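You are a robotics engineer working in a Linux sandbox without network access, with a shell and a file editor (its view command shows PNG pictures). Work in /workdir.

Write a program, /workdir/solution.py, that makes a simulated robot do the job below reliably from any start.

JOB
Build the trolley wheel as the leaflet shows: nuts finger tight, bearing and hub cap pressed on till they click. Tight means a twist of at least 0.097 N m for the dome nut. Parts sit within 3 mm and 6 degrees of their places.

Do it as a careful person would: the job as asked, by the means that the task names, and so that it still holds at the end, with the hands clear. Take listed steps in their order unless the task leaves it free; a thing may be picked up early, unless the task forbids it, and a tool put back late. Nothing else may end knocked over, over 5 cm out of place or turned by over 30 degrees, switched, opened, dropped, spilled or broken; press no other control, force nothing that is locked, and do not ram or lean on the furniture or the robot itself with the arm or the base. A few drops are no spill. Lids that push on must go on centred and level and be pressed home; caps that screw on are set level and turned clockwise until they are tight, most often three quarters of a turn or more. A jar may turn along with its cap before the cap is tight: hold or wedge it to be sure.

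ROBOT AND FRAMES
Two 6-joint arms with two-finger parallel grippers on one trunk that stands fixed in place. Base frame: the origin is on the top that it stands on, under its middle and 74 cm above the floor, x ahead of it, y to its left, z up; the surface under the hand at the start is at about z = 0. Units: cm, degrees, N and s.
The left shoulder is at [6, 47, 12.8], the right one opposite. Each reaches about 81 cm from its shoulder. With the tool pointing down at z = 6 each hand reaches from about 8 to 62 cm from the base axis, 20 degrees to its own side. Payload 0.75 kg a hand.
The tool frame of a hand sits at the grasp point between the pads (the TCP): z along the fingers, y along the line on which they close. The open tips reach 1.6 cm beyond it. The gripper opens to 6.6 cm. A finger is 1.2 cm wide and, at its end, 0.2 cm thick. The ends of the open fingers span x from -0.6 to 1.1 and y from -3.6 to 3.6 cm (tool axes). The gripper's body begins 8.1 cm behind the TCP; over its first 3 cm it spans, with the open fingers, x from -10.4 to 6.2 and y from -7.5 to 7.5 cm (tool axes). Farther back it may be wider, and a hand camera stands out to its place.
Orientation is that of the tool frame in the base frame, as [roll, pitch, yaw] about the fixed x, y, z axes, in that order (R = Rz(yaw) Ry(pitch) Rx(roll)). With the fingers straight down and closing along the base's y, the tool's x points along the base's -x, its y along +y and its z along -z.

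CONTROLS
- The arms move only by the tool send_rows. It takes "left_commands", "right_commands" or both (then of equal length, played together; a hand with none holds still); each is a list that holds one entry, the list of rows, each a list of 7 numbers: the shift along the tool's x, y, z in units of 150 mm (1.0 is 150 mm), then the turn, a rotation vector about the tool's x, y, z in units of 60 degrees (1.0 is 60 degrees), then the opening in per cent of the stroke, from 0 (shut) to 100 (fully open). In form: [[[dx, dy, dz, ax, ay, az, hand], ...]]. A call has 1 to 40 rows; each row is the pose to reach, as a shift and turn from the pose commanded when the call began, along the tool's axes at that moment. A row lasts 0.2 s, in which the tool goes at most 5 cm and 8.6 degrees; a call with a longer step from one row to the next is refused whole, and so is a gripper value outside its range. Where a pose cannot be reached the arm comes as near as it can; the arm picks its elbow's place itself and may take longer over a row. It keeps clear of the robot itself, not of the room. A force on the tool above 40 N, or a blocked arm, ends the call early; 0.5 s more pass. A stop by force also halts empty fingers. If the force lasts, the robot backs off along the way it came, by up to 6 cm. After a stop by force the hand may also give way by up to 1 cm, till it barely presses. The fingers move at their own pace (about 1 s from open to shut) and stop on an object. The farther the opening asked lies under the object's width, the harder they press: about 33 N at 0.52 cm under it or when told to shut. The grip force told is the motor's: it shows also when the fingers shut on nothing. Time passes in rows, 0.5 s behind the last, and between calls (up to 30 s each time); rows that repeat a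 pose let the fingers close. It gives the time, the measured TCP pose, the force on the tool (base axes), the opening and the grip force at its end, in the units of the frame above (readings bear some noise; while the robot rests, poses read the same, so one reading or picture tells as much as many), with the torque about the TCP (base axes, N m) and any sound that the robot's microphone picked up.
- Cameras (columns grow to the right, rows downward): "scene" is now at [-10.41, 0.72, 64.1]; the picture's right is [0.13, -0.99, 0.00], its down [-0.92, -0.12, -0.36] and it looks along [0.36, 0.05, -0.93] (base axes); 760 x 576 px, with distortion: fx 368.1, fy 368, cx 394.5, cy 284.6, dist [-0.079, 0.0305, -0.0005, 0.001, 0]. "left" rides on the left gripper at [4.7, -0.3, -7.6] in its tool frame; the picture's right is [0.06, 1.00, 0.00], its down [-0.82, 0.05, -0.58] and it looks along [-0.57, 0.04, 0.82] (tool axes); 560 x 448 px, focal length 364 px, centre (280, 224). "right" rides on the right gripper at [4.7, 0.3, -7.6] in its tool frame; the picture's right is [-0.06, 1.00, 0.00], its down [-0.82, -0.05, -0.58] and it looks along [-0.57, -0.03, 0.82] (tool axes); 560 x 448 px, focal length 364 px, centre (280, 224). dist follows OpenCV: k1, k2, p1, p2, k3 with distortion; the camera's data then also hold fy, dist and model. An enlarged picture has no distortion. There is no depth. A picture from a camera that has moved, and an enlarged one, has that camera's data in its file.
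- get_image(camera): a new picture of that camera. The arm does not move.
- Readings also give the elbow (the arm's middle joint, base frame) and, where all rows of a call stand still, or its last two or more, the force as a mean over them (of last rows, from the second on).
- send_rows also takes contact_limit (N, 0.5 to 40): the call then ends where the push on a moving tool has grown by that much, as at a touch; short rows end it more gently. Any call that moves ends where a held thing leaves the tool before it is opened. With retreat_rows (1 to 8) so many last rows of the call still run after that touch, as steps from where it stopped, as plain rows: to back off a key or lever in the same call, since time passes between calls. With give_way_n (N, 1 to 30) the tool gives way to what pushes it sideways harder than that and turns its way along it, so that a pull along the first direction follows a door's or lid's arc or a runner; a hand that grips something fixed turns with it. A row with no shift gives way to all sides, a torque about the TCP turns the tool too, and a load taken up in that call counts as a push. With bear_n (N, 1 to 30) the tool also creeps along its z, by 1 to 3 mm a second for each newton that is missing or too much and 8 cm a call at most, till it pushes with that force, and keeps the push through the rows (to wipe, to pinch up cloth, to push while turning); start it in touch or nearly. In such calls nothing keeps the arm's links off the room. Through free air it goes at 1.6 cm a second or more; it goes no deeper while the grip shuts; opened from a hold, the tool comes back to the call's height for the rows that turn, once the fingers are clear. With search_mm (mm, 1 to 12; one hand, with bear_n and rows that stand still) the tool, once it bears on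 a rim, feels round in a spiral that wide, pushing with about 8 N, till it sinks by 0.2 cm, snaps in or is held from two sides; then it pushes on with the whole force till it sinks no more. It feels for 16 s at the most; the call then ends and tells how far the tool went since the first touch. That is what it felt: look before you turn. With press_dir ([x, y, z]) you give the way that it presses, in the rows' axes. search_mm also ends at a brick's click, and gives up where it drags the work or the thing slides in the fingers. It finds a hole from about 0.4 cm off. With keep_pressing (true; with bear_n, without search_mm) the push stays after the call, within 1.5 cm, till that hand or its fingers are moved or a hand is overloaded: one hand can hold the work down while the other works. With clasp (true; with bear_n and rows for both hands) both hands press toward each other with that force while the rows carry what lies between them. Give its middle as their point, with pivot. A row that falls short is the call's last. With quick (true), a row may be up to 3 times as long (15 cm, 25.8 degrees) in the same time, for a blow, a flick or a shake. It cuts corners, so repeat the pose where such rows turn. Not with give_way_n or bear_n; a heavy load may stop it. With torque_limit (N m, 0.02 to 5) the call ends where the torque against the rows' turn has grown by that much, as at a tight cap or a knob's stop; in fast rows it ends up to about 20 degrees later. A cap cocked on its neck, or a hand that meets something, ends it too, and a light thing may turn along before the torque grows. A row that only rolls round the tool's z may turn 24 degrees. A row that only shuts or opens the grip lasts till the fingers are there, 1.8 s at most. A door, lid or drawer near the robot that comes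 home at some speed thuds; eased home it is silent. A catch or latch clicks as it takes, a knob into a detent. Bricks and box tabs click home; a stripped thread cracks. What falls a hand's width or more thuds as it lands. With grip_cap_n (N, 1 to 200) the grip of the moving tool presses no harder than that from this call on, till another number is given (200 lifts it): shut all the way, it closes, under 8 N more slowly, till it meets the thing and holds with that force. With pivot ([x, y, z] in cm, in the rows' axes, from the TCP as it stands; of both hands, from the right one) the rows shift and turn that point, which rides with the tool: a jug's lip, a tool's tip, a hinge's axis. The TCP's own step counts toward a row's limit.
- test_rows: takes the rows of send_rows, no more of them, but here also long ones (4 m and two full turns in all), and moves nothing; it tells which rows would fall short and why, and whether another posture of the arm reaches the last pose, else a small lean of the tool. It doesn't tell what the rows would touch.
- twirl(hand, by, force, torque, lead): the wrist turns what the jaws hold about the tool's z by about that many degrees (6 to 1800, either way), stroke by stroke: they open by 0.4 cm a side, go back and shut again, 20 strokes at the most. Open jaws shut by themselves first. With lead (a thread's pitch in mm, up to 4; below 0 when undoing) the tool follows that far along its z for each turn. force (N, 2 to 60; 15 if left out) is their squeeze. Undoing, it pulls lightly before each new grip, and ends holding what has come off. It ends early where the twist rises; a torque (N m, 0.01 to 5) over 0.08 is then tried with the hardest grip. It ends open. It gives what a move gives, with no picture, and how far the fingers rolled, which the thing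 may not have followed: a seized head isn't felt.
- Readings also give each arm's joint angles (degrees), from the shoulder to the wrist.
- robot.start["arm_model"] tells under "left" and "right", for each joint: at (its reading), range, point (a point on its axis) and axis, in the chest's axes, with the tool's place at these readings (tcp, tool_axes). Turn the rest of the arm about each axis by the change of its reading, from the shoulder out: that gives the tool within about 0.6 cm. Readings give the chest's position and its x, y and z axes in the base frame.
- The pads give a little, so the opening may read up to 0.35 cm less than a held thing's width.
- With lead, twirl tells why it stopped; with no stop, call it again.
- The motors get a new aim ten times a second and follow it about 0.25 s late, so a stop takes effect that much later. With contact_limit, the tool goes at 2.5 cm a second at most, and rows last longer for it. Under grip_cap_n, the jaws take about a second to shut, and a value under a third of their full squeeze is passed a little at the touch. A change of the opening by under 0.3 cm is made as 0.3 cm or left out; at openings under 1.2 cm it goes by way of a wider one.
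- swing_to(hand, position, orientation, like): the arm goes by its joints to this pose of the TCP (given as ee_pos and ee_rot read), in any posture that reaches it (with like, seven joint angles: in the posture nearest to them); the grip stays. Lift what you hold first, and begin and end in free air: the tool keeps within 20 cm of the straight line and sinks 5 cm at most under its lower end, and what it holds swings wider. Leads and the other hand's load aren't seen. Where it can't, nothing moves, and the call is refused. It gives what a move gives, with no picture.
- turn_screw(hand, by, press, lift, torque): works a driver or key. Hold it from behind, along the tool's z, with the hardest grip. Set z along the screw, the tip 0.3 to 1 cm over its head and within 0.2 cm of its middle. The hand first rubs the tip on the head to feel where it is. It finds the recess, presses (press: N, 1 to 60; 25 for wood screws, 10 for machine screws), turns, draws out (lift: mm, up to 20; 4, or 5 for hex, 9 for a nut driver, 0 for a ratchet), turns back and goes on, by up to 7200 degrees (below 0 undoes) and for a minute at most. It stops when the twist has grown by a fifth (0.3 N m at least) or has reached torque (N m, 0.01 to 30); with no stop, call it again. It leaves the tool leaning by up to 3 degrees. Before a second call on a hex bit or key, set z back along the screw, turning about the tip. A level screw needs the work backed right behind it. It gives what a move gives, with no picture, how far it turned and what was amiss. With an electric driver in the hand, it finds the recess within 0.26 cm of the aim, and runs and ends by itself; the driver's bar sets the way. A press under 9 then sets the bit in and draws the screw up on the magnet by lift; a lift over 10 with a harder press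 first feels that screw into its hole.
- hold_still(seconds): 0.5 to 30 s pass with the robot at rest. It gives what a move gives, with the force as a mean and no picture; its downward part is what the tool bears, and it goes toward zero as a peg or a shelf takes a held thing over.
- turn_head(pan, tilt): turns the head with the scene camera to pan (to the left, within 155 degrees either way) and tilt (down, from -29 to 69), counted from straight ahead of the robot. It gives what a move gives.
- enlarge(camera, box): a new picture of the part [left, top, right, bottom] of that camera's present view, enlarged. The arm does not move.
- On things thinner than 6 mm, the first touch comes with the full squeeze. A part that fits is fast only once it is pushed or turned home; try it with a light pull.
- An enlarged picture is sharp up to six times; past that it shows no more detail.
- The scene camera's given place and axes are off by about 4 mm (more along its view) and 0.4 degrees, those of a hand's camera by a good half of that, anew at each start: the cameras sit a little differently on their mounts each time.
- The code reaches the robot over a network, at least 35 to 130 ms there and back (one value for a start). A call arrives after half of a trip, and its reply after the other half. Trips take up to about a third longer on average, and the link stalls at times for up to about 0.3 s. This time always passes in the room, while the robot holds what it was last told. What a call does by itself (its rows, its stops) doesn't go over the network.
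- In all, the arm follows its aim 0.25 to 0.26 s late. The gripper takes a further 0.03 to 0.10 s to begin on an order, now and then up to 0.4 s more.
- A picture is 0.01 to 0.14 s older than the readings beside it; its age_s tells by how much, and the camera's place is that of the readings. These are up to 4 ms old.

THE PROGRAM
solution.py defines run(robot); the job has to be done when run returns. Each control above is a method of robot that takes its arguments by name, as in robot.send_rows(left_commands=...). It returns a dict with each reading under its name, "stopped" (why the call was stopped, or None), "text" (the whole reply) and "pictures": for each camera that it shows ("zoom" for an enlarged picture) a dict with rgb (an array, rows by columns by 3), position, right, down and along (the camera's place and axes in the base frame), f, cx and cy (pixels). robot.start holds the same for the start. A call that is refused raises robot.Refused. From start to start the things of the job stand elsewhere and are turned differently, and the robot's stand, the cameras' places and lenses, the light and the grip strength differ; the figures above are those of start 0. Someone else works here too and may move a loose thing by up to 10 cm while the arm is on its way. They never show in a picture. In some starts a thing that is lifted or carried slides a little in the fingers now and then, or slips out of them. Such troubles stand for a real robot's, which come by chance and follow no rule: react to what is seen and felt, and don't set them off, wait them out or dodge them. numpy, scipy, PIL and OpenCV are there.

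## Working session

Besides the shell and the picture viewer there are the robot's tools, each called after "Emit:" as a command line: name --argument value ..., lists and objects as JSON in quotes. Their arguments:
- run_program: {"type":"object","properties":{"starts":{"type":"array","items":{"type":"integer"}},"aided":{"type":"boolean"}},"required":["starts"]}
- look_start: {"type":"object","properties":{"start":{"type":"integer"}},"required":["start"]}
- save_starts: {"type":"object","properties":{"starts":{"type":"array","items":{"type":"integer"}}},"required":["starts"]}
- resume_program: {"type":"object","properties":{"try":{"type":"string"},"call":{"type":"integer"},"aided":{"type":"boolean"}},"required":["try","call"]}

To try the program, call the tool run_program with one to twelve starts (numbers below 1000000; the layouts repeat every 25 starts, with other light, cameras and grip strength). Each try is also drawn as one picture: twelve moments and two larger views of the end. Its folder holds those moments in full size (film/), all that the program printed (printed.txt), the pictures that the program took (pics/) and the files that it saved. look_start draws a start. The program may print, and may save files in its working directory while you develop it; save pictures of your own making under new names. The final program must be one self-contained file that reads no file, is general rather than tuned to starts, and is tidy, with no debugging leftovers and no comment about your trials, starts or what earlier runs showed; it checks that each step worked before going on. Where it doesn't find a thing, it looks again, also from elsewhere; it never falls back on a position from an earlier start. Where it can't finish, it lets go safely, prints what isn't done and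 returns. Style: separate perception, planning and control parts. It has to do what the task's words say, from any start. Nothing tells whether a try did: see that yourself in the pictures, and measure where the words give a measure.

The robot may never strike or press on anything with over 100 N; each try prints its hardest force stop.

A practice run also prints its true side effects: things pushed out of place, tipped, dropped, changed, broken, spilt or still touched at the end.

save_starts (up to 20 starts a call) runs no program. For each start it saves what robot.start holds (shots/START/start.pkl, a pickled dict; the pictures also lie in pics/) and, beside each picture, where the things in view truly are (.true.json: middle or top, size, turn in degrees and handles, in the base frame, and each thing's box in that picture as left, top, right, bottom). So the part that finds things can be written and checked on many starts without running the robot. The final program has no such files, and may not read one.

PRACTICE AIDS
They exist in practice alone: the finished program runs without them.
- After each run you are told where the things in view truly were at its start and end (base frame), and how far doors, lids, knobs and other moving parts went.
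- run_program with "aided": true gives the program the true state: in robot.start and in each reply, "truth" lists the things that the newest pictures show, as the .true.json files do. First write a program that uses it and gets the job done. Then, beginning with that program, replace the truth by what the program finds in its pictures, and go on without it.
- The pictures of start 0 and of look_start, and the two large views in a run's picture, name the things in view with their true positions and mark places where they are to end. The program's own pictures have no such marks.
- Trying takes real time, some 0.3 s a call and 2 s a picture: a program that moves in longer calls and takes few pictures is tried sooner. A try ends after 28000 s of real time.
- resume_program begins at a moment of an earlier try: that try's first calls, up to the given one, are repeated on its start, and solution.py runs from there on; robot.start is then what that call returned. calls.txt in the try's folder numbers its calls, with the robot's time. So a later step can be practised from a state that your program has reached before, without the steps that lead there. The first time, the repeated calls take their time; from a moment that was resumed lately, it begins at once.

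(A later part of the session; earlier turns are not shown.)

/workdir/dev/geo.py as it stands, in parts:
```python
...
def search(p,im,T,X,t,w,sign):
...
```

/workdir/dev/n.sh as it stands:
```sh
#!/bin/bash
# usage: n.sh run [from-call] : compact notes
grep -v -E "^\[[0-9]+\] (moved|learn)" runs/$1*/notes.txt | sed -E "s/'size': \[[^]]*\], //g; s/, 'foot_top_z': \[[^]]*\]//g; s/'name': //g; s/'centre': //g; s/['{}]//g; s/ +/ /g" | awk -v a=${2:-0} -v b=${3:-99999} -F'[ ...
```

Emit:
run_program --starts '[350,351,352,353,354,355,356,357,358,359,360,339]' --aided true

```text
start 350: the program ran to its end; ended at 1296 s after 908 calls; force stops 0; side effects: none; picture: runs/063_start350/film.png
truly, at the start (base frame, cm): studded rim half middle [14.0, -4.4, 3.0], turned -72.0 degrees; trolley tyre middle [15.8, 26.0, 2.5], turned -75.0 degrees; outer rim half middle [26.3, -23.2, 2.0], turned -21.0 degrees; spacer tube middle [20.7, -36.3, 3.4], turned -108.0 degrees; dome nut middle [5.2, -18.9, 0.9], turned -51.0 degrees; dome nut middle [3.8, -15.4, 0.9], turned -106.0 degrees; dome nut middle [3.8, -25.2, 0.9], turned -83.0 degrees; dome nut middle [12.8, -28.2, 0.9], turned -91.0 degrees; wheel bearing middle [9.8, -22.6, 0.4], turned -104.0 degrees; hub cap middle [9.8, -33.7, 0.7], turned -110.0 degrees; leaflet middle [49.1, 4.0, 13.3], turned -79.0 degrees; peg block middle [20.7, -36.3, 1.2], turned -108.0 degrees
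truly, at the end (base frame, cm): studded rim half middle [17.2, -6.2, 3.0], turned -72.0 degrees; trolley tyre middle [17.2, -6.2, 2.6], turned -52.0 degrees; outer rim half middle [17.3, -6.2, 4.6], turned 19.0 degrees; spacer tube middle [17.2, -6.2, 3.3], turned -79.0 degrees; dome nut middle [16.0, -2.5, 6.1], turned 97.0 degrees; dome nut middle [18.4, -9.9, 6.1], turned -71.0 degrees; dome nut middle [13.5, -7.4, 6.1], turned 52.0 degrees; dome nut middle [20.9, -4.9, 6.1], turned 19.0 degrees; wheel bearing middle [17.3, -6.2, 6.2], turned -122.0 degrees; hub cap middle [17.3, -6.2, 6.2], turned -122.0 degrees; peg block middle [20.7, -36.3, 1.2], turned -108.0 degrees
The wheel is built.

start 351: the program ran to its end; ended at 1067 s after 742 calls; force stops 0; side effects: none; picture: runs/063_start351/film.png
truly, at the start (base frame, cm): studded rim half middle [14.8, 3.1, 3.0], turned 141.0 degrees; trolley tyre middle [8.6, -23.6, 2.5], turned 92.0 degrees; outer rim half middle [3.9, 21.3, 2.0], turned 127.0 degrees; spacer tube middle [17.8, 37.0, 3.4], turned 102.0 degrees; dome nut middle [27.5, 14.3, 0.9], turned 126.0 degrees; dome nut middle [24.8, 20.5, 0.9], turned 67.0 degrees; dome nut middle [20.8, 24.5, 0.9], turned 123.0 degrees; dome nut middle [31.7, 24.9, 0.9], turned 113.0 degrees; wheel bearing middle [16.9, 14.7, 0.4], turned 89.0 degrees; hub cap middle [23.9, 29.2, 0.7], turned 86.0 degrees; peg block middle [17.8, 37.0, 1.2], turned 102.0 degrees
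truly, at the end (base frame, cm): studded rim half middle [17.5, 2.2, 3.0], turned 138.0 degrees; trolley tyre middle [17.6, 2.1, 2.6], turned 116.0 degrees; outer rim half middle [17.6, 2.2, 4.6], turned 138.0 degrees; spacer tube middle [17.5, 2.1, 3.3], turned 53.0 degrees; dome nut middle [14.9, -0.7, 6.1], turned -132.0 degrees; dome nut middle [14.7, 4.8, 6.1], turned 78.0 degrees; dome nut middle [20.2, 5.1, 6.1], turned -19.0 degrees; dome nut middle [20.4, -0.5, 6.1], turned -86.0 degrees; wheel bearing middle [17.6, 2.2, 6.2], turned 93.0 degrees; hub cap middle [17.6, 2.2, 6.3], turned 43.0 degrees; peg block middle [17.8, 37.0, 1.2], turned 102.0 degrees
The wheel is built.

start 352: the program ran to its end; ended at 1177 s after 818 calls; force stops 0; side effects: none; picture: runs/063_start352/film.png
truly, at the start (base frame, cm): studded rim half middle [19.0, -0.1, 3.0], turned -24.0 degrees; trolley tyre middle [22.9, 27.3, 2.5], turned -119.0 degrees; outer rim half middle [25.8, -22.7, 2.0], turned -44.0 degrees; spacer tube middle [34.9, -36.5, 3.4], turned -58.0 degrees; dome nut middle [6.6, -20.7, 0.9], turned -61.0 degrees; dome nut middle [0.1, -19.3, 0.9], turned -58.0 degrees; dome nut middle [7.4, -15.0, 0.9], turned -110.0 degrees; dome nut middle [2.5, -32.2, 0.9], turned -90.0 degrees; wheel bearing middle [2.4, -9.7, 0.4], turned -87.0 degrees; hub cap middle [13.1, -28.6, 0.7], turned -87.0 degrees; peg block middle [34.9, -36.5, 1.2], turned -58.0 degrees
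truly, at the end (base frame, cm): studded rim half middle [18.7, -0.3, 3.0], turned -25.0 degrees; trolley tyre middle [18.6, -0.3, 2.6], turned 180.0 degrees; outer rim half middle [18.6, -0.3, 4.6], turned -25.0 degrees; spacer tube middle [18.7, -0.4, 3.3], turned 83.0 degrees; dome nut middle [15.1, 1.3, 6.1], turned 101.0 degrees; dome nut middle [17.0, -3.9, 6.1], turned 96.0 degrees; dome nut middle [20.3, 3.2, 6.1], turned 17.0 degrees; dome nut middle [22.2, -2.0, 6.1], turned -69.0 degrees; wheel bearing middle [18.6, -0.3, 6.2], turned 48.0 degrees; hub cap middle [18.6, -0.3, 6.2], turned -44.0 degrees; peg block middle [34.9, -36.5, 1.2], turned -58.0 degrees
The wheel is built.

start 353: the program ran to its end; ended at 1115 s after 754 calls; force stops 0; side effects: none; picture: runs/063_start353/film.png
truly, at the start (base frame, cm): studded rim half middle [22.0, -2.0, 3.0], turned -26.0 degrees; trolley tyre middle [23.3, 24.4, 2.5], turned -89.0 degrees; outer rim half middle [24.9, -20.1, 2.0], turned -52.0 degrees; spacer tube middle [26.5, -37.5, 3.4], turned -84.0 degrees; dome nut middle [4.2, -8.8, 0.9], turned -51.0 degrees; dome nut middle [5.3, -16.0, 0.9], turned -96.0 degrees; dome nut middle [7.1, -25.9, 0.9], turned -90.0 degrees; dome nut middle [11.8, -35.3, 0.9], turned -53.0 degrees; wheel bearing middle [9.4, -8.7, 0.4], turned -58.0 degrees; hub cap middle [12.8, -26.5, 0.7], turned -106.0 degrees; leaflet middle [49.7, 10.4, 13.3], turned -97.0 degrees; peg block middle [26.5, -37.5, 1.2], turned -84.0 degrees
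truly, at the end (base frame, cm): studded rim half middle [21.8, -2.6, 3.0], turned -28.0 degrees; trolley tyre middle [21.8, -2.6, 2.6], turned -152.0 degrees; outer rim half middle [21.8, -2.7, 4.6], turned -28.0 degrees; spacer tube middle [21.8, -2.6, 3.3], turned 3.0 degrees; dome nut middle [20.0, -6.1, 6.1], turned 34.0 degrees; dome nut middle [23.6, 0.8, 6.1], turned 18.0 degrees; dome nut middle [18.4, -0.8, 6.1], turned 110.0 degrees; dome nut middle [25.3, -4.4, 6.1], turned 79.0 degrees; wheel bearing middle [21.8, -2.7, 6.2], turned 1.0 degrees; hub cap middle [21.8, -2.7, 6.2], turned -75.0 degrees; peg block middle [26.5, -37.5, 1.2], turned -84.0 degrees; leaflet middle [49.7, 10.4, 13.3], turned -97.0 degrees
The wheel is built.

start 354: the program ran to its end; ended at 1134 s after 755 calls; force stops 0; side effects: none; picture: runs/063_start354/film.png
truly, at the start (base frame, cm): studded rim half middle [18.1, 5.9, 3.0], turned 162.0 degrees; trolley tyre middle [21.6, -22.6, 2.5], turned 126.0 degrees; outer rim half middle [7.2, 25.2, 2.0], turned 169.0 degrees; spacer tube middle [19.7, 42.3, 3.4], turned 109.0 degrees; dome nut middle [34.7, 25.4, 0.9], turned 109.0 degrees; wheel bearing middle [17.5, 27.1, 0.4], turned 81.0 degrees; hub cap middle [29.3, 36.5, 0.7], turned 95.0 degrees; peg block middle [19.7, 42.3, 1.2], turned 109.0 degrees
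truly, at the end (base frame, cm): studded rim half middle [15.3, 8.8, 3.0], turned 161.0 degrees; trolley tyre middle [15.3, 8.8, 2.6], turned 109.0 degrees; outer rim half middle [15.3, 8.8, 4.6], turned 161.0 degrees; spacer tube middle [15.3, 8.8, 3.3], turned 74.0 degrees; dome nut middle [16.6, 12.5, 6.1], turned -107.0 degrees; dome nut middle [11.6, 10.1, 6.1], turned -138.0 degrees; dome nut middle [14.0, 5.1, 6.1], turned -139.0 degrees; dome nut middle [19.0, 7.6, 6.1], turned -63.0 degrees; wheel bearing middle [15.3, 8.8, 6.2], turned 78.0 degrees; hub cap middle [15.3, 8.8, 6.2], turned -4.0 degrees; peg block middle [19.8, 42.3, 1.2], turned 109.0 degrees
The wheel is built.

start 355: the program ran to its end; ended at 1254 s after 927 calls; force stops 0; side effects: none; picture: runs/063_start355/film.png
truly, at the start (base frame, cm): studded rim half middle [13.8, -10.4, 3.0], turned -37.0 degrees; trolley tyre middle [22.4, 18.7, 2.5], turned -68.0 degrees; outer rim half middle [25.3, -32.3, 2.0], turned -64.0 degrees; spacer tube middle [28.2, -45.2, 3.4], turned -105.0 degrees; dome nut middle [1.8, -14.5, 0.9], turned -84.0 degrees; dome nut middle [12.1, -31.3, 0.9], turned -108.0 degrees; dome nut middle [9.1, -22.7, 0.9], turned -100.0 degrees; dome nut middle [8.2, -28.1, 0.9], turned -74.0 degrees; wheel bearing middle [13.2, -26.5, 0.4], turned -108.0 degrees; hub cap middle [2.3, -25.6, 0.7], turned -96.0 degrees; peg block middle [28.2, -45.2, 1.2], turned -105.0 degrees; leaflet middle [50.5, -12.4, 13.3], turned -86.0 degrees
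truly, at the end (base frame, cm): studded rim half middle [13.7, -11.0, 3.0], turned -38.0 degrees; trolley tyre middle [13.7, -10.9, 2.6], turned -16.0 degrees; outer rim half middle [13.6, -11.0, 4.6], turned -38.0 degrees; spacer tube middle [13.7, -11.0, 3.3], turned -15.0 degrees; dome nut middle [11.3, -14.1, 6.1], turned 101.0 degrees; dome nut middle [16.7, -13.4, 6.1], turned -67.0 degrees; dome nut middle [16.1, -7.9, 6.1], turned 24.0 degrees; dome nut middle [10.6, -8.6, 6.1], turned -139.0 degrees; wheel bearing middle [13.6, -11.0, 6.2], turned -81.0 degrees; hub cap middle [13.6, -11.0, 6.2], turned -100.0 degrees; peg block middle [28.2, -45.2, 1.2], turned -105.0 degrees; leaflet middle [50.5, -12.4, 13.3], turned -86.0 degrees
The wheel is built.

start 356: the program ran to its end; ended at 1308 s after 924 calls; force stops 0; side effects: none; picture: runs/063_start356/film.png
truly, at the start (base frame, cm): studded rim half middle [14.9, 1.1, 3.0], turned -30.0 degrees; trolley tyre middle [12.1, 26.6, 2.5], turned -112.0 degrees; outer rim half middle [22.8, -22.8, 2.0], turned -70.0 degrees; spacer tube middle [29.7, -35.7, 3.4], turned -68.0 degrees; dome nut middle [2.2, -11.9, 0.9], turned -110.0 degrees; dome nut middle [-0.2, -8.6, 0.9], turned -106.0 degrees; dome nut middle [1.8, -20.5, 0.9], turned -69.0 degrees; wheel bearing middle [10.8, -13.2, 0.4], turned -60.0 degrees; hub cap middle [2.9, -26.1, 0.7], turned -85.0 degrees; peg block middle [29.7, -35.7, 1.2], turned -68.0 degrees; leaflet middle [44.9, 10.9, 13.3], turned -84.0 degrees
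truly, at the end (base frame, cm): studded rim half middle [15.2, 3.8, 3.0], turned -34.0 degrees; trolley tyre middle [15.2, 3.9, 2.6], turned -126.0 degrees; outer rim half middle [15.1, 3.9, 4.6], turned -35.0 degrees; spacer tube middle [15.2, 3.9, 3.3], turned 74.0 degrees; dome nut middle [17.3, 7.1, 6.1], turned -3.0 degrees; dome nut middle [13.0, 0.6, 6.1], turned -45.0 degrees; dome nut middle [11.9, 6.0, 6.1], turned 47.0 degrees; dome nut middle [18.4, 1.7, 6.1], turned -62.0 degrees; wheel bearing middle [15.1, 3.9, 6.2], turned -42.0 degrees; hub cap middle [15.1, 3.9, 6.2], turned -83.0 degrees; peg block middle [29.7, -35.7, 1.2], turned -68.0 degrees; leaflet middle [44.9, 10.9, 13.3], turned -84.0 degrees
The wheel is built.

start 357: the program ran to its end; ended at 1142 s after 791 calls; force stops 0; side effects: none; picture: runs/063_start357/film.png
truly, at the start (base frame, cm): studded rim half middle [18.9, 0.5, 3.0], turned -46.0 degrees; trolley tyre middle [17.3, 24.8, 2.5], turned -79.0 degrees; outer rim half middle [25.4, -20.1, 2.0], turned -40.0 degrees; spacer tube middle [28.1, -35.0, 3.4], turned -98.0 degrees; dome nut middle [7.5, -22.0, 0.9], turned -66.0 degrees; dome nut middle [10.8, -11.7, 0.9], turned -82.0 degrees; dome nut middle [14.4, -24.3, 0.9], turned -91.0 degrees; dome nut middle [0.0, -23.6, 0.9], turned -66.0 degrees; wheel bearing middle [12.1, -17.1, 0.4], turned -72.0 degrees; hub cap middle [4.6, -28.7, 0.7], turned -104.0 degrees; leaflet middle [43.5, 11.7, 13.3], turned -82.0 degrees; peg block middle [28.1, -35.0, 1.2], turned -98.0 degrees
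truly, at the end (base frame, cm): studded rim half middle [18.4, -0.1, 3.0], turned -48.0 degrees; trolley tyre middle [18.4, -0.1, 2.6], turned -127.0 degrees; outer rim half middle [18.3, -0.1, 4.6], turned -48.0 degrees; spacer tube middle [18.3, -0.1, 3.3], turned -57.0 degrees; dome nut middle [21.3, 2.5, 6.1], turned 14.0 degrees; dome nut middle [15.5, -2.7, 6.1], turned 120.0 degrees; dome nut middle [21.0, -3.0, 6.1], turned -61.0 degrees; dome nut middle [15.8, 2.8, 6.1], turned 41.0 degrees; wheel bearing middle [18.3, -0.1, 6.2], turned -63.0 degrees; hub cap middle [18.3, -0.1, 6.2], turned -110.0 degrees; peg block middle [28.1, -35.0, 1.2], turned -98.0 degrees; leaflet middle [43.5, 11.7, 13.3], turned -82.0 degrees
The wheel is built.

start 358: the program ran to its end; ended at 1214 s after 866 calls; force stops 0; side effects: none; picture: runs/063_start358/film.png
truly, at the start (base frame, cm): studded rim half middle [15.4, -2.2, 3.0], turned -34.0 degrees; trolley tyre middle [19.4, 21.8, 2.5], turned -91.0 degrees; outer rim half middle [23.6, -20.8, 2.0], turned -75.0 degrees; spacer tube middle [20.5, -35.7, 3.4], turned -103.0 degrees; dome nut middle [7.0, -18.8, 0.9], turned -106.0 degrees; dome nut middle [2.1, -13.6, 0.9], turned -115.0 degrees; dome nut middle [11.1, -20.4, 0.9], turned -81.0 degrees; dome nut middle [2.5, -30.6, 0.9], turned -128.0 degrees; wheel bearing middle [0.9, -9.4, 0.4], turned -80.0 degrees; hub cap middle [7.7, -32.4, 0.7], turned -74.0 degrees; leaflet middle [47.3, -8.1, 13.3], turned -76.0 degrees; peg block middle [20.5, -35.7, 1.2], turned -103.0 degrees
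truly, at the end (base frame, cm): studded rim half middle [15.3, -2.7, 3.0], turned -36.0 degrees; trolley tyre middle [15.2, -2.7, 2.6], turned -133.0 degrees; outer rim half middle [15.3, -2.7, 4.6], turned -36.0 degrees; spacer tube middle [15.3, -2.6, 3.3], turned -41.0 degrees; dome nut middle [17.6, 0.5, 6.1], turned 22.0 degrees; dome nut middle [13.0, -5.9, 6.1], turned 41.0 degrees; dome nut middle [12.1, -0.4, 6.1], turned 43.0 degrees; dome nut middle [18.5, -5.0, 6.1], turned -37.0 degrees; wheel bearing middle [15.3, -2.7, 6.2], turned -88.0 degrees; hub cap middle [15.3, -2.7, 6.2], turned -56.0 degrees; peg block middle [20.5, -35.7, 1.2], turned -103.0 degrees; leaflet middle [47.3, -8.1, 13.3], turned -76.0 degrees
The wheel is built.

start 359: the program ran to its end; ended at 1072 s after 750 calls; force stops 0; side effects: none; picture: runs/063_start359/film.png
truly, at the start (base frame, cm): studded rim half middle [18.7, -4.0, 3.0], turned -30.0 degrees; trolley tyre middle [15.0, 26.6, 2.5], turned -64.0 degrees; outer rim half middle [28.3, -22.3, 2.0], turned -32.0 degrees; spacer tube middle [30.5, -34.7, 3.4], turned -90.0 degrees; dome nut middle [9.9, -22.5, 0.9], turned -93.0 degrees; dome nut middle [7.0, -25.7, 0.9], turned -90.0 degrees; dome nut middle [2.2, -26.8, 0.9], turned -70.0 degrees; dome nut middle [3.3, -16.8, 0.9], turned -57.0 degrees; wheel bearing middle [7.9, -15.5, 0.4], turned -75.0 degrees; hub cap middle [12.0, -30.9, 0.7], turned -108.0 degrees; peg block middle [30.5, -34.7, 1.2], turned -90.0 degrees; leaflet middle [47.8, 13.9, 13.3], turned -94.0 degrees
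truly, at the end (base frame, cm): studded rim half middle [18.5, -4.5, 3.0], turned -32.0 degrees; trolley tyre middle [18.5, -4.4, 2.6], turned -89.0 degrees; outer rim half middle [18.5, -4.5, 4.6], turned -32.0 degrees; spacer tube middle [18.5, -4.5, 3.3], turned 50.0 degrees; dome nut middle [15.2, -2.4, 6.1], turned 47.0 degrees; dome nut middle [20.6, -1.2, 6.1], turned 13.0 degrees; dome nut middle [21.8, -6.6, 6.1], turned -62.0 degrees; dome nut middle [16.4, -7.8, 6.1], turned 39.0 degrees; wheel bearing middle [18.5, -4.5, 6.2], turned -59.0 degrees; hub cap middle [18.5, -4.5, 6.2], turned -74.0 degrees; peg block middle [30.5, -34.8, 1.2], turned -90.0 degrees; leaflet middle [47.8, 13.9, 13.3], turned -94.0 degrees
The wheel is built.

start 360: the program ran to its end; ended at 1211 s after 883 calls; force stops 0; side effects: none; picture: runs/063_start360/film.png
truly, at the start (base frame, cm): studded rim half middle [17.5, -3.8, 3.0], turned -35.0 degrees; trolley tyre middle [13.3, 22.3, 2.5], turned -73.0 degrees; outer rim half middle [23.1, -22.6, 2.0], turned -33.0 degrees; spacer tube middle [31.3, -36.8, 3.4], turned -96.0 degrees; wheel bearing middle [3.4, -7.3, 0.4], turned -106.0 degrees; peg block middle [31.3, -36.8, 1.2], turned -96.0 degrees; leaflet middle [44.6, 10.8, 13.3], turned -72.0 degrees
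truly, at the end (base frame, cm): studded rim half middle [16.6, -5.1, 3.0], turned -36.0 degrees; trolley tyre middle [16.6, -5.1, 2.6], turned -97.0 degrees; outer rim half middle [16.6, -5.2, 4.6], turned -36.0 degrees; spacer tube middle [16.6, -5.1, 3.3], turned -149.0 degrees; dome nut middle [13.5, -2.9, 6.1], turned 45.0 degrees; dome nut middle [14.3, -8.3, 6.1], turned 42.0 degrees; dome nut middle [18.9, -2.0, 6.1], turned 48.0 degrees; dome nut middle [19.8, -7.4, 6.1], turned -60.0 degrees; wheel bearing middle [16.6, -5.2, 6.2], turned -144.0 degrees; hub cap middle [16.6, -5.2, 6.2], turned -56.0 degrees; peg block middle [31.3, -36.8, 1.2], turned -96.0 degrees; leaflet middle [44.6, 10.8, 13.3], turned -72.0 degrees
The wheel is built.

start 339: the program ran to its end; ended at 1149 s after 824 calls; force stops 0; side effects: none; picture: runs/063_start339/film.png
truly, at the start (base frame, cm): studded rim half middle [13.1, 0.0, 3.0], turned -8.0 degrees; trolley tyre middle [14.4, 23.5, 2.5], turned -98.0 degrees; outer rim half middle [22.2, -15.6, 2.0], turned -80.0 degrees; spacer tube middle [26.4, -34.1, 3.4], turned -78.0 degrees; dome nut middle [1.3, -6.9, 0.9], turned -99.0 degrees; dome nut middle [-2.2, -19.0, 0.9], turned -102.0 degrees; dome nut middle [6.5, -30.8, 0.9], turned -78.0 degrees; dome nut middle [8.5, -35.8, 0.9], turned -87.0 degrees; wheel bearing middle [8.5, -20.2, 0.4], turned -56.0 degrees; hub cap middle [11.2, -28.7, 0.7], turned -83.0 degrees; peg block middle [26.4, -34.1, 1.2], turned -78.0 degrees; leaflet middle [46.0, -6.4, 13.3], turned -88.0 degrees
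truly, at the end (base frame, cm): studded rim half middle [16.2, -0.1, 3.0], turned -11.0 degrees; trolley tyre middle [16.3, 0.0, 2.6], turned -102.0 degrees; outer rim half middle [16.2, -0.1, 4.6], turned -101.0 degrees; spacer tube middle [16.2, -0.1, 3.3], turned -77.0 degrees; dome nut middle [15.5, -3.9, 6.1], turned 66.0 degrees; dome nut middle [17.0, 3.8, 6.1], turned 34.0 degrees; dome nut middle [12.4, 0.7, 6.1], turned 56.0 degrees; dome nut middle [20.1, -0.8, 6.1], turned -56.0 degrees; wheel bearing middle [16.2, -0.1, 6.2], turned -20.0 degrees; hub cap middle [16.2, -0.1, 6.2], turned -39.0 degrees; peg block middle [26.3, -33.9, 1.2], turned -78.0 degrees; leaflet middle [46.0, -6.4, 13.3], turned -88.0 degrees
The wheel is built.
```

```bash
cd /workdir; rm -rf dev/src_063; cp -r src dev/src_063; grep "FAILURE\|askew" runs/063_*/notes.txt | cut -c10-130; for f in runs/063_*/notes.txt; do echo $f $(grep -c "heard" $f) $(grep -o "heard[^']*" $f | sort | uniq -c | tr '\n' ';' | sed 's/  */ /g' | cut -c1-200); done
```

```text
start339/notes.txt:[653] FAILURE the spacer tube has slid in the fingers
start350/notes.txt:[522] FAILURE the dome nut has slid in the fingers
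start350/notes.txt:[582] FAILURE the dome nut has slid in the fingers
start351/notes.txt:[474] FAILURE the dome nut is no longer where it was
start352/notes.txt:[394] FAILURE the dome nut is no longer where it was
start354/notes.txt:[480] FAILURE the dome nut is no longer where it was
start355/notes.txt:[238] FAILURE the dome nut has slid in the fingers
start356/notes.txt:[128] FAILURE the tyre is no longer where it was
start357/notes.txt:[291] FAILURE the dome nut has slid in the fingers
start358/notes.txt:[545] FAILURE the dome nut has slid in the fingers
start359/notes.txt:[282] FAILURE the dome nut has slid in the fingers
start360/notes.txt:[574] FAILURE the spacer tube has slid in the fingers
start360/notes.txt:[711] FAILURE the bearing lay cocked on the hub
runs/063_start339/notes.txt 2 2 heard: snap;
runs/063_start350/notes.txt 2 2 heard: snap;
runs/063_start351/notes.txt 2 2 heard: snap;
runs/063_start352/notes.txt 2 2 heard: snap;
runs/063_start353/notes.txt 2 2 heard: snap;
runs/063_start354/notes.txt 2 2 heard: snap;
runs/063_start355/notes.txt 2 2 heard: snap;
runs/063_start356/notes.txt 2 2 heard: snap;
runs/063_start357/notes.txt 2 2 heard: snap;
runs/063_start358/notes.txt 2 2 heard: snap;
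runs/063_start359/notes.txt 2 2 heard: snap;
runs/063_start360/notes.txt 2 2 heard: snap;
```

```bash
cd /workdir && W=170 dev/n.sh 063_start351 715 742 | tail -16; cat > /tmp/tt.py <<'E'
import re,glob,sys,numpy as np
for f in sorted(glob.glob('runs/%s_*/notes.txt'%sys.argv[1])):
    L=[l for l in open(f) if '] step' in l or 'nut started' in l or '=====' in l]
    out=[];cur=[]
    for l in L+['x']:
        if '] step' in l:
            p=l.split(); m=re.search(r"'rel', (-?\d+)",l); cur.append((float(p[2]),float(p[4]),int(m.group(1)) if m else None))
        elif cur:
            out.append('n%d lag%.1f dw%.2f'%(len(cur),cur[-1][0],cur[-1][1]-min(c[1] for c in cur[-6:]))); cur=[]
    print(f[-13:-10],' | '.join(out))
E
python3 /tmp/tt.py 063; python3 /tmp/tt.py 059
```

```text
[717] grabbed hub cap [0.34 0. 2.03] 3.93
[719] chose 0.13 [17.55 1.56 8.92] -11.62 0.0
[721] locate held hub cap 0.91 71 [ 0.04 0.01 0.1 -0.02 -0.24 -0. ]
[722] locate wheel 1.0 106 [17.55 1.9 0.03] -42.33 0.52
[726] refine 0.95 94 [-0.01 0.01 -0.06 -0.15 -0.01 -0.22]
[727] locate held hub cap 0.94 73 [ 0.03 -0.01 0.12 -0. -0.12 -0. ]
[727] hover miss [ 0.01 0.03 -0.19] [ 0.18 0.17 -0.18] (true, array([0. , 0. , 7.9]), 0)
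[728] set on [ 0.02 0.01 -0.63 -0. -0. -0. ] (true, array([0. , 0.1, 7. ]), 0)
[729] started [-0.01 0.05 -1.17 0.01 -0. -0. ] (true, array([0.1, 0. , 6.5]), 0)
[730] started [ 0.03 0. -1.36 0.01 -0. -0. ] (true, array([0.1, 0. , 6.3]), 0)
[732] TEXT send_rows [heard: snap]
[734] chose 0.01 [16.97 5.44 13.3 ] -0.45 0.0
[736] locate wheel 0.9 169 [17.54 1.83 0.04] -42.23 0.24
[737] height hub cap 0.94 90 0.18 0.02 0.28
[737] (true, array([0.1, 0. , 6.3]), 0)
[742] real 2903.82 cpu 64.35 MB 406
339 n9 lag1.3 dw0.04 | n9 lag1.1 dw0.04 | n9 lag1.4 dw0.04 | n9 lag1.3 dw0.04
350 n9 lag0.8 dw0.03 | n9 lag1.5 dw0.07 | n9 lag1.2 dw0.03 | n9 lag0.7 dw0.03
351 n9 lag1.1 dw0.03 | n10 lag1.0 dw0.09 | n8 lag0.8 dw0.03 | n9 lag1.4 dw0.03
352 n9 lag1.2 dw0.03 | n9 lag1.2 dw0.06 | n9 lag1.6 dw0.03 | n9 lag1.5 dw0.03
353 n9 lag1.3 dw0.05 | n9 lag1.2 dw0.07 | n9 lag1.2 dw0.07 | n9 lag1.3 dw0.05
354 n9 lag1.1 dw0.04 | n9 lag1.3 dw0.04 | n9 lag1.2 dw0.04 | n9 lag1.6 dw0.04
355 n9 lag1.1 dw0.03 | n9 lag1.2 dw0.03 | n9 lag1.4 dw0.06 | n9 lag1.0 dw0.06
356 n9 lag1.2 dw0.03 | n8 lag1.1 dw0.03 | n10 lag1.0 dw0.03 | n9 lag1.2 dw0.06
357 n9 lag0.6 dw0.04 | n9 lag1.3 dw0.04 | n9 lag1.4 dw0.04 | n9 lag1.1 dw0.04
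358 n9 lag1.6 dw0.02 | n9 lag1.1 dw0.04 | n9 lag1.4 dw0.05 | n9 lag1.1 dw0.05
359 n9 lag1.2 dw0.03 | n9 lag1.1 dw0.06 | n9 lag1.5 dw0.03 | n10 lag1.7 dw0.08
360 n8 lag1.3 dw0.02 | n8 lag0.9 dw0.02 | n5 lag0.3 dw0.02 | n9 lag1.4 dw0.04
337 n9 lag1.4 dw0.02 | n9 lag1.4 dw0.02 | n9 lag1.3 dw0.02 | n9 lag1.7 dw0.02
338 n10 lag1.2 dw0.11 | n9 lag1.1 dw0.04 | n9 lag1.3 dw0.04 | n10 lag0.9 dw0.11
339 
340 n9 lag1.3 dw0.02 | n8 lag1.3 dw0.02 | n9 lag1.6 dw0.02 | n9 lag1.1 dw0.02
341 n9 lag1.1 dw0.08 | n9 lag1.4 dw0.08 | n9 lag1.2 dw0.08 | n9 lag1.0 dw0.03
342 n10 lag1.3 dw0.09 | n9 lag1.2 dw0.06 | n9 lag1.3 dw0.05 | n9 lag1.5 dw0.02
343 n8 lag1.0 dw0.04 | n9 lag1.0 dw0.04 | n1 lag0.4 dw0.00 | n8 lag0.8 dw0.04
344 n8 lag0.9 dw0.02 | n9 lag1.4 dw0.05 | n9 lag1.6 dw0.02 | n10 lag1.5 dw0.10
345 n10 lag0.9 dw0.11 | n9 lag1.0 dw0.03 | n9 lag0.9 dw0.03 | n10 lag0.8 dw0.11
346 n10 lag1.3 dw0.07 | n9 lag1.4 dw0.04 | n9 lag0.8 dw0.04 | n9 lag1.5 dw0.04
347 n9 lag1.1 dw0.07 | n9 lag0.9 dw0.06 | n9 lag1.1 dw0.04 | n9 lag1.5 dw0.04
348 n9 lag1.3 dw0.08 | n9 lag1.1 dw0.04 | n9 lag1.2 dw0.04 | n9 lag1.3 dw0.04
```

```bash
cd /workdir && cat /tmp/tt.py && python3 /tmp/tt.py 063 | head -80 && grep -n "def tighten" -A60 src/k_build.py
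```

```text
import re,glob,sys,numpy as np
for f in sorted(glob.glob('runs/%s_*/notes.txt'%sys.argv[1])):
    L=[l for l in open(f) if '] step' in l or 'nut started' in l or '=====' in l]
    out=[];cur=[]
    for l in L+['x']:
        if '] step' in l:
            p=l.split(); m=re.search(r"'rel', (-?\d+)",l); cur.append((float(p[2]),float(p[4]),int(m.group(1)) if m else None))
        elif cur:
            out.append('n%d lag%.1f dw%.2f'%(len(cur),cur[-1][0],cur[-1][1]-min(c[1] for c in cur[-6:]))); cur=[]
    print(f[-13:-10],' | '.join(out))
339 n9 lag1.3 dw0.04 | n9 lag1.1 dw0.04 | n9 lag1.4 dw0.04 | n9 lag1.3 dw0.04
350 n9 lag0.8 dw0.03 | n9 lag1.5 dw0.07 | n9 lag1.2 dw0.03 | n9 lag0.7 dw0.03
351 n9 lag1.1 dw0.03 | n10 lag1.0 dw0.09 | n8 lag0.8 dw0.03 | n9 lag1.4 dw0.03
352 n9 lag1.2 dw0.03 | n9 lag1.2 dw0.06 | n9 lag1.6 dw0.03 | n9 lag1.5 dw0.03
353 n9 lag1.3 dw0.05 | n9 lag1.2 dw0.07 | n9 lag1.2 dw0.07 | n9 lag1.3 dw0.05
354 n9 lag1.1 dw0.04 | n9 lag1.3 dw0.04 | n9 lag1.2 dw0.04 | n9 lag1.6 dw0.04
355 n9 lag1.1 dw0.03 | n9 lag1.2 dw0.03 | n9 lag1.4 dw0.06 | n9 lag1.0 dw0.06
356 n9 lag1.2 dw0.03 | n8 lag1.1 dw0.03 | n10 lag1.0 dw0.03 | n9 lag1.2 dw0.06
357 n9 lag0.6 dw0.04 | n9 lag1.3 dw0.04 | n9 lag1.4 dw0.04 | n9 lag1.1 dw0.04
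358 n9 lag1.6 dw0.02 | n9 lag1.1 dw0.04 | n9 lag1.4 dw0.05 | n9 lag1.1 dw0.05
359 n9 lag1.2 dw0.03 | n9 lag1.1 dw0.06 | n9 lag1.5 dw0.03 | n10 lag1.7 dw0.08
360 n8 lag1.3 dw0.02 | n8 lag0.9 dw0.02 | n5 lag0.3 dw0.02 | n9 lag1.4 dw0.04
321:    def tighten(self, arm, anchor, window, most):
322-        """Turns a nut on in short steps, by `most` degrees at most, till it resists: till its corners start to
323-        prise the fingers apart, which takes about 0.2 N m, or the wrist keeps lagging."""
324-        for step in range(int(most / TIGHT_STEP)):
325-            tips = arm.tool[2, 3] - TIP - self.wheel[2, 3] - FLANGE_TOP
326-            if step == 0 or window[1] - arm.rolled < TIGHT_STEP or tips < 0.03:
327-                free_lag = max(0.35, self.regrip(arm, anchor, window[0], 0.0))
328-                narrowest, strained = arm.width, 0
329-            lag = arm.roll(anchor, TIGHT_STEP, 6, TIGHT_PRESS)
330-            narrowest, strained = min(narrowest, arm.width), strained + 1 if lag > free_lag + TIGHT_LAG else 0
331-            note("step", lag, tips, arm.width, arm.reply[arm.side + "_grip_force"], true_nut(self.robot, anchor))
332-            if arm.width > narrowest + 0.015 or strained == 3:
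333-                return
334-        raise Failure("the nut does not get tight")
335-
336-    def start_nut(self, stud, facings):
337-        """Sets a nut on a stud and gives it a first small turn. Gives the arm, the tool's pose on the stud's axis
338-        and the nut's way to go. If that fails, the nut is turned back first, for it may have caught the thread."""
339-        arm, turned = self.fetch(NUT).arm, 0.0
340-        try:
341-            tool = raised(self.hover(arm, STUD_PLACES[stud] + (THREAD_START + 0.6) * UP, facings, 0.07), -0.7)
342-            arm.move(tool, 0.15, free=False)
343-            note("nut down", difference(arm.tool, tool), arm.rolled, true_nut(self.robot, tool))
344-            tool, turned = tool @ pose(self.load.held[:3, 3] * [1, 1, 0]), np.clip(168 - arm.rolled, 1, FIRST_TURN)
345-            arm.roll(tool, turned, 10, RUN_PRESS)
346-            self.measure_wheel_closely(arm)
347-            self.check_load()
348-            note("nut started", self.load.pose[:3, 3] - apply(self.wheel, STUD_PLACES[stud]), true_nut(self.robot, tool))
349-            if flat_distance(self.load.pose[:3, 3], apply(self.wheel, STUD_PLACES[stud])) > OFF_STUD:
350-                raise Failure("the nut has not gone onto its stud")
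351-        except Failure:
352-            for back, rise in ((turned + 10, 0.0), (35, 2.5)):
353-                arm.move(raised(arm.tool, rise) @ pose(rotation=turn_z(max(-back, -168 - arm.rolled))), free=False)
354-                note("turned back", true_nut(self.robot, arm.tool))
355-            raise
356-        self.load, self.nuts[stud] = None, False
357-        self.loose[NUT] -= 1
358-        return arm, tool, THREAD_START - FLANGE_TOP - PITCH * turned / 360
359-
360-    def resume_nut(self, stud, facings):
361-        """Takes hold of a nut that is on a stud already. Gives the same as start_nut."""
362-        arm, height = self.witness, self.nut_height(stud)
363-        if height is None:
364-            del self.nuts[stud]
365-            self.loose[NUT] += 1
366-            raise Failure("the nut has come off its stud")
367-        spot = STUD_PLACES[stud] + (FLANGE_TOP + max(height, 0) + NUT.tips + 1.8) * UP
368-        tool = raised(self.hover(arm, spot, facings, 0.1, TIP * UP, NUT_OPENING), -1.75)
369-        arm.move(tool, 0.3, free=False)
370-        arm.grip(0)
371-        if not arm.holds(NUT.width):
372-            raise Failure("the nut is not between the fingers")
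373-        return arm, tool, height - 0.15
374-
375-    def fit_nut(self):
376-        """Tightens a nut that is not yet tight, or else puts on the next one, crosswise."""
377-        if not self.nuts:
378-            self.look_over_wheel(self.witness)
379-        self.count_nuts()
380-        stud = min((stud for stud in (0, 2, 1, 3) if not self.nuts.get(stud)), key=lambda stud: stud not in self.nuts)
381-        facings = [(abs(aside) / 90, 90 * stud + aside) for aside in range(-180, 180, 15)]
```

```bash
cd /workdir && wc -l src/*.py && cat dev/n.sh && ls runs | tail -30
```

```text
   124 src/a_base.py
   241 src/b_edges.py
   228 src/c_parts.py
   158 src/d_find.py
   100 src/e_hand.py
    53 src/f_kin.py
   347 src/g_arm.py
    30 src/h_room.py
   444 src/j_bench.py
   500 src/k_build.py
  2225 total
#!/bin/bash
# usage: n.sh run [from-call] : compact notes
grep -v -E "^\[[0-9]+\] (moved|learn)" runs/$1*/notes.txt | sed -E "s/'size': \[[^]]*\], //g; s/, 'foot_top_z': \[[^]]*\]//g; s/'name': //g; s/'centre': //g; s/['{}]//g; s/ +/ /g" | awk -v a=${2:-0} -v b=${3:-99999} -F'[][]' '{if($2+0>0)n=$2+0} n>=a&&n<=b' | cut -c1-${W:-260}
059_start347
059_start348
060_start326
060_start329
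060_start339
060_start343
061_start327
061_start329
061_start330
061_start341
061_start343
061_start348
062_start327
062_start331
062_start332
062_start335
062_start336
062_start343
063_start339
063_start350
063_start351
063_start352
063_start353
063_start354
063_start355
063_start356
063_start357
063_start358
063_start359
063_start360
```

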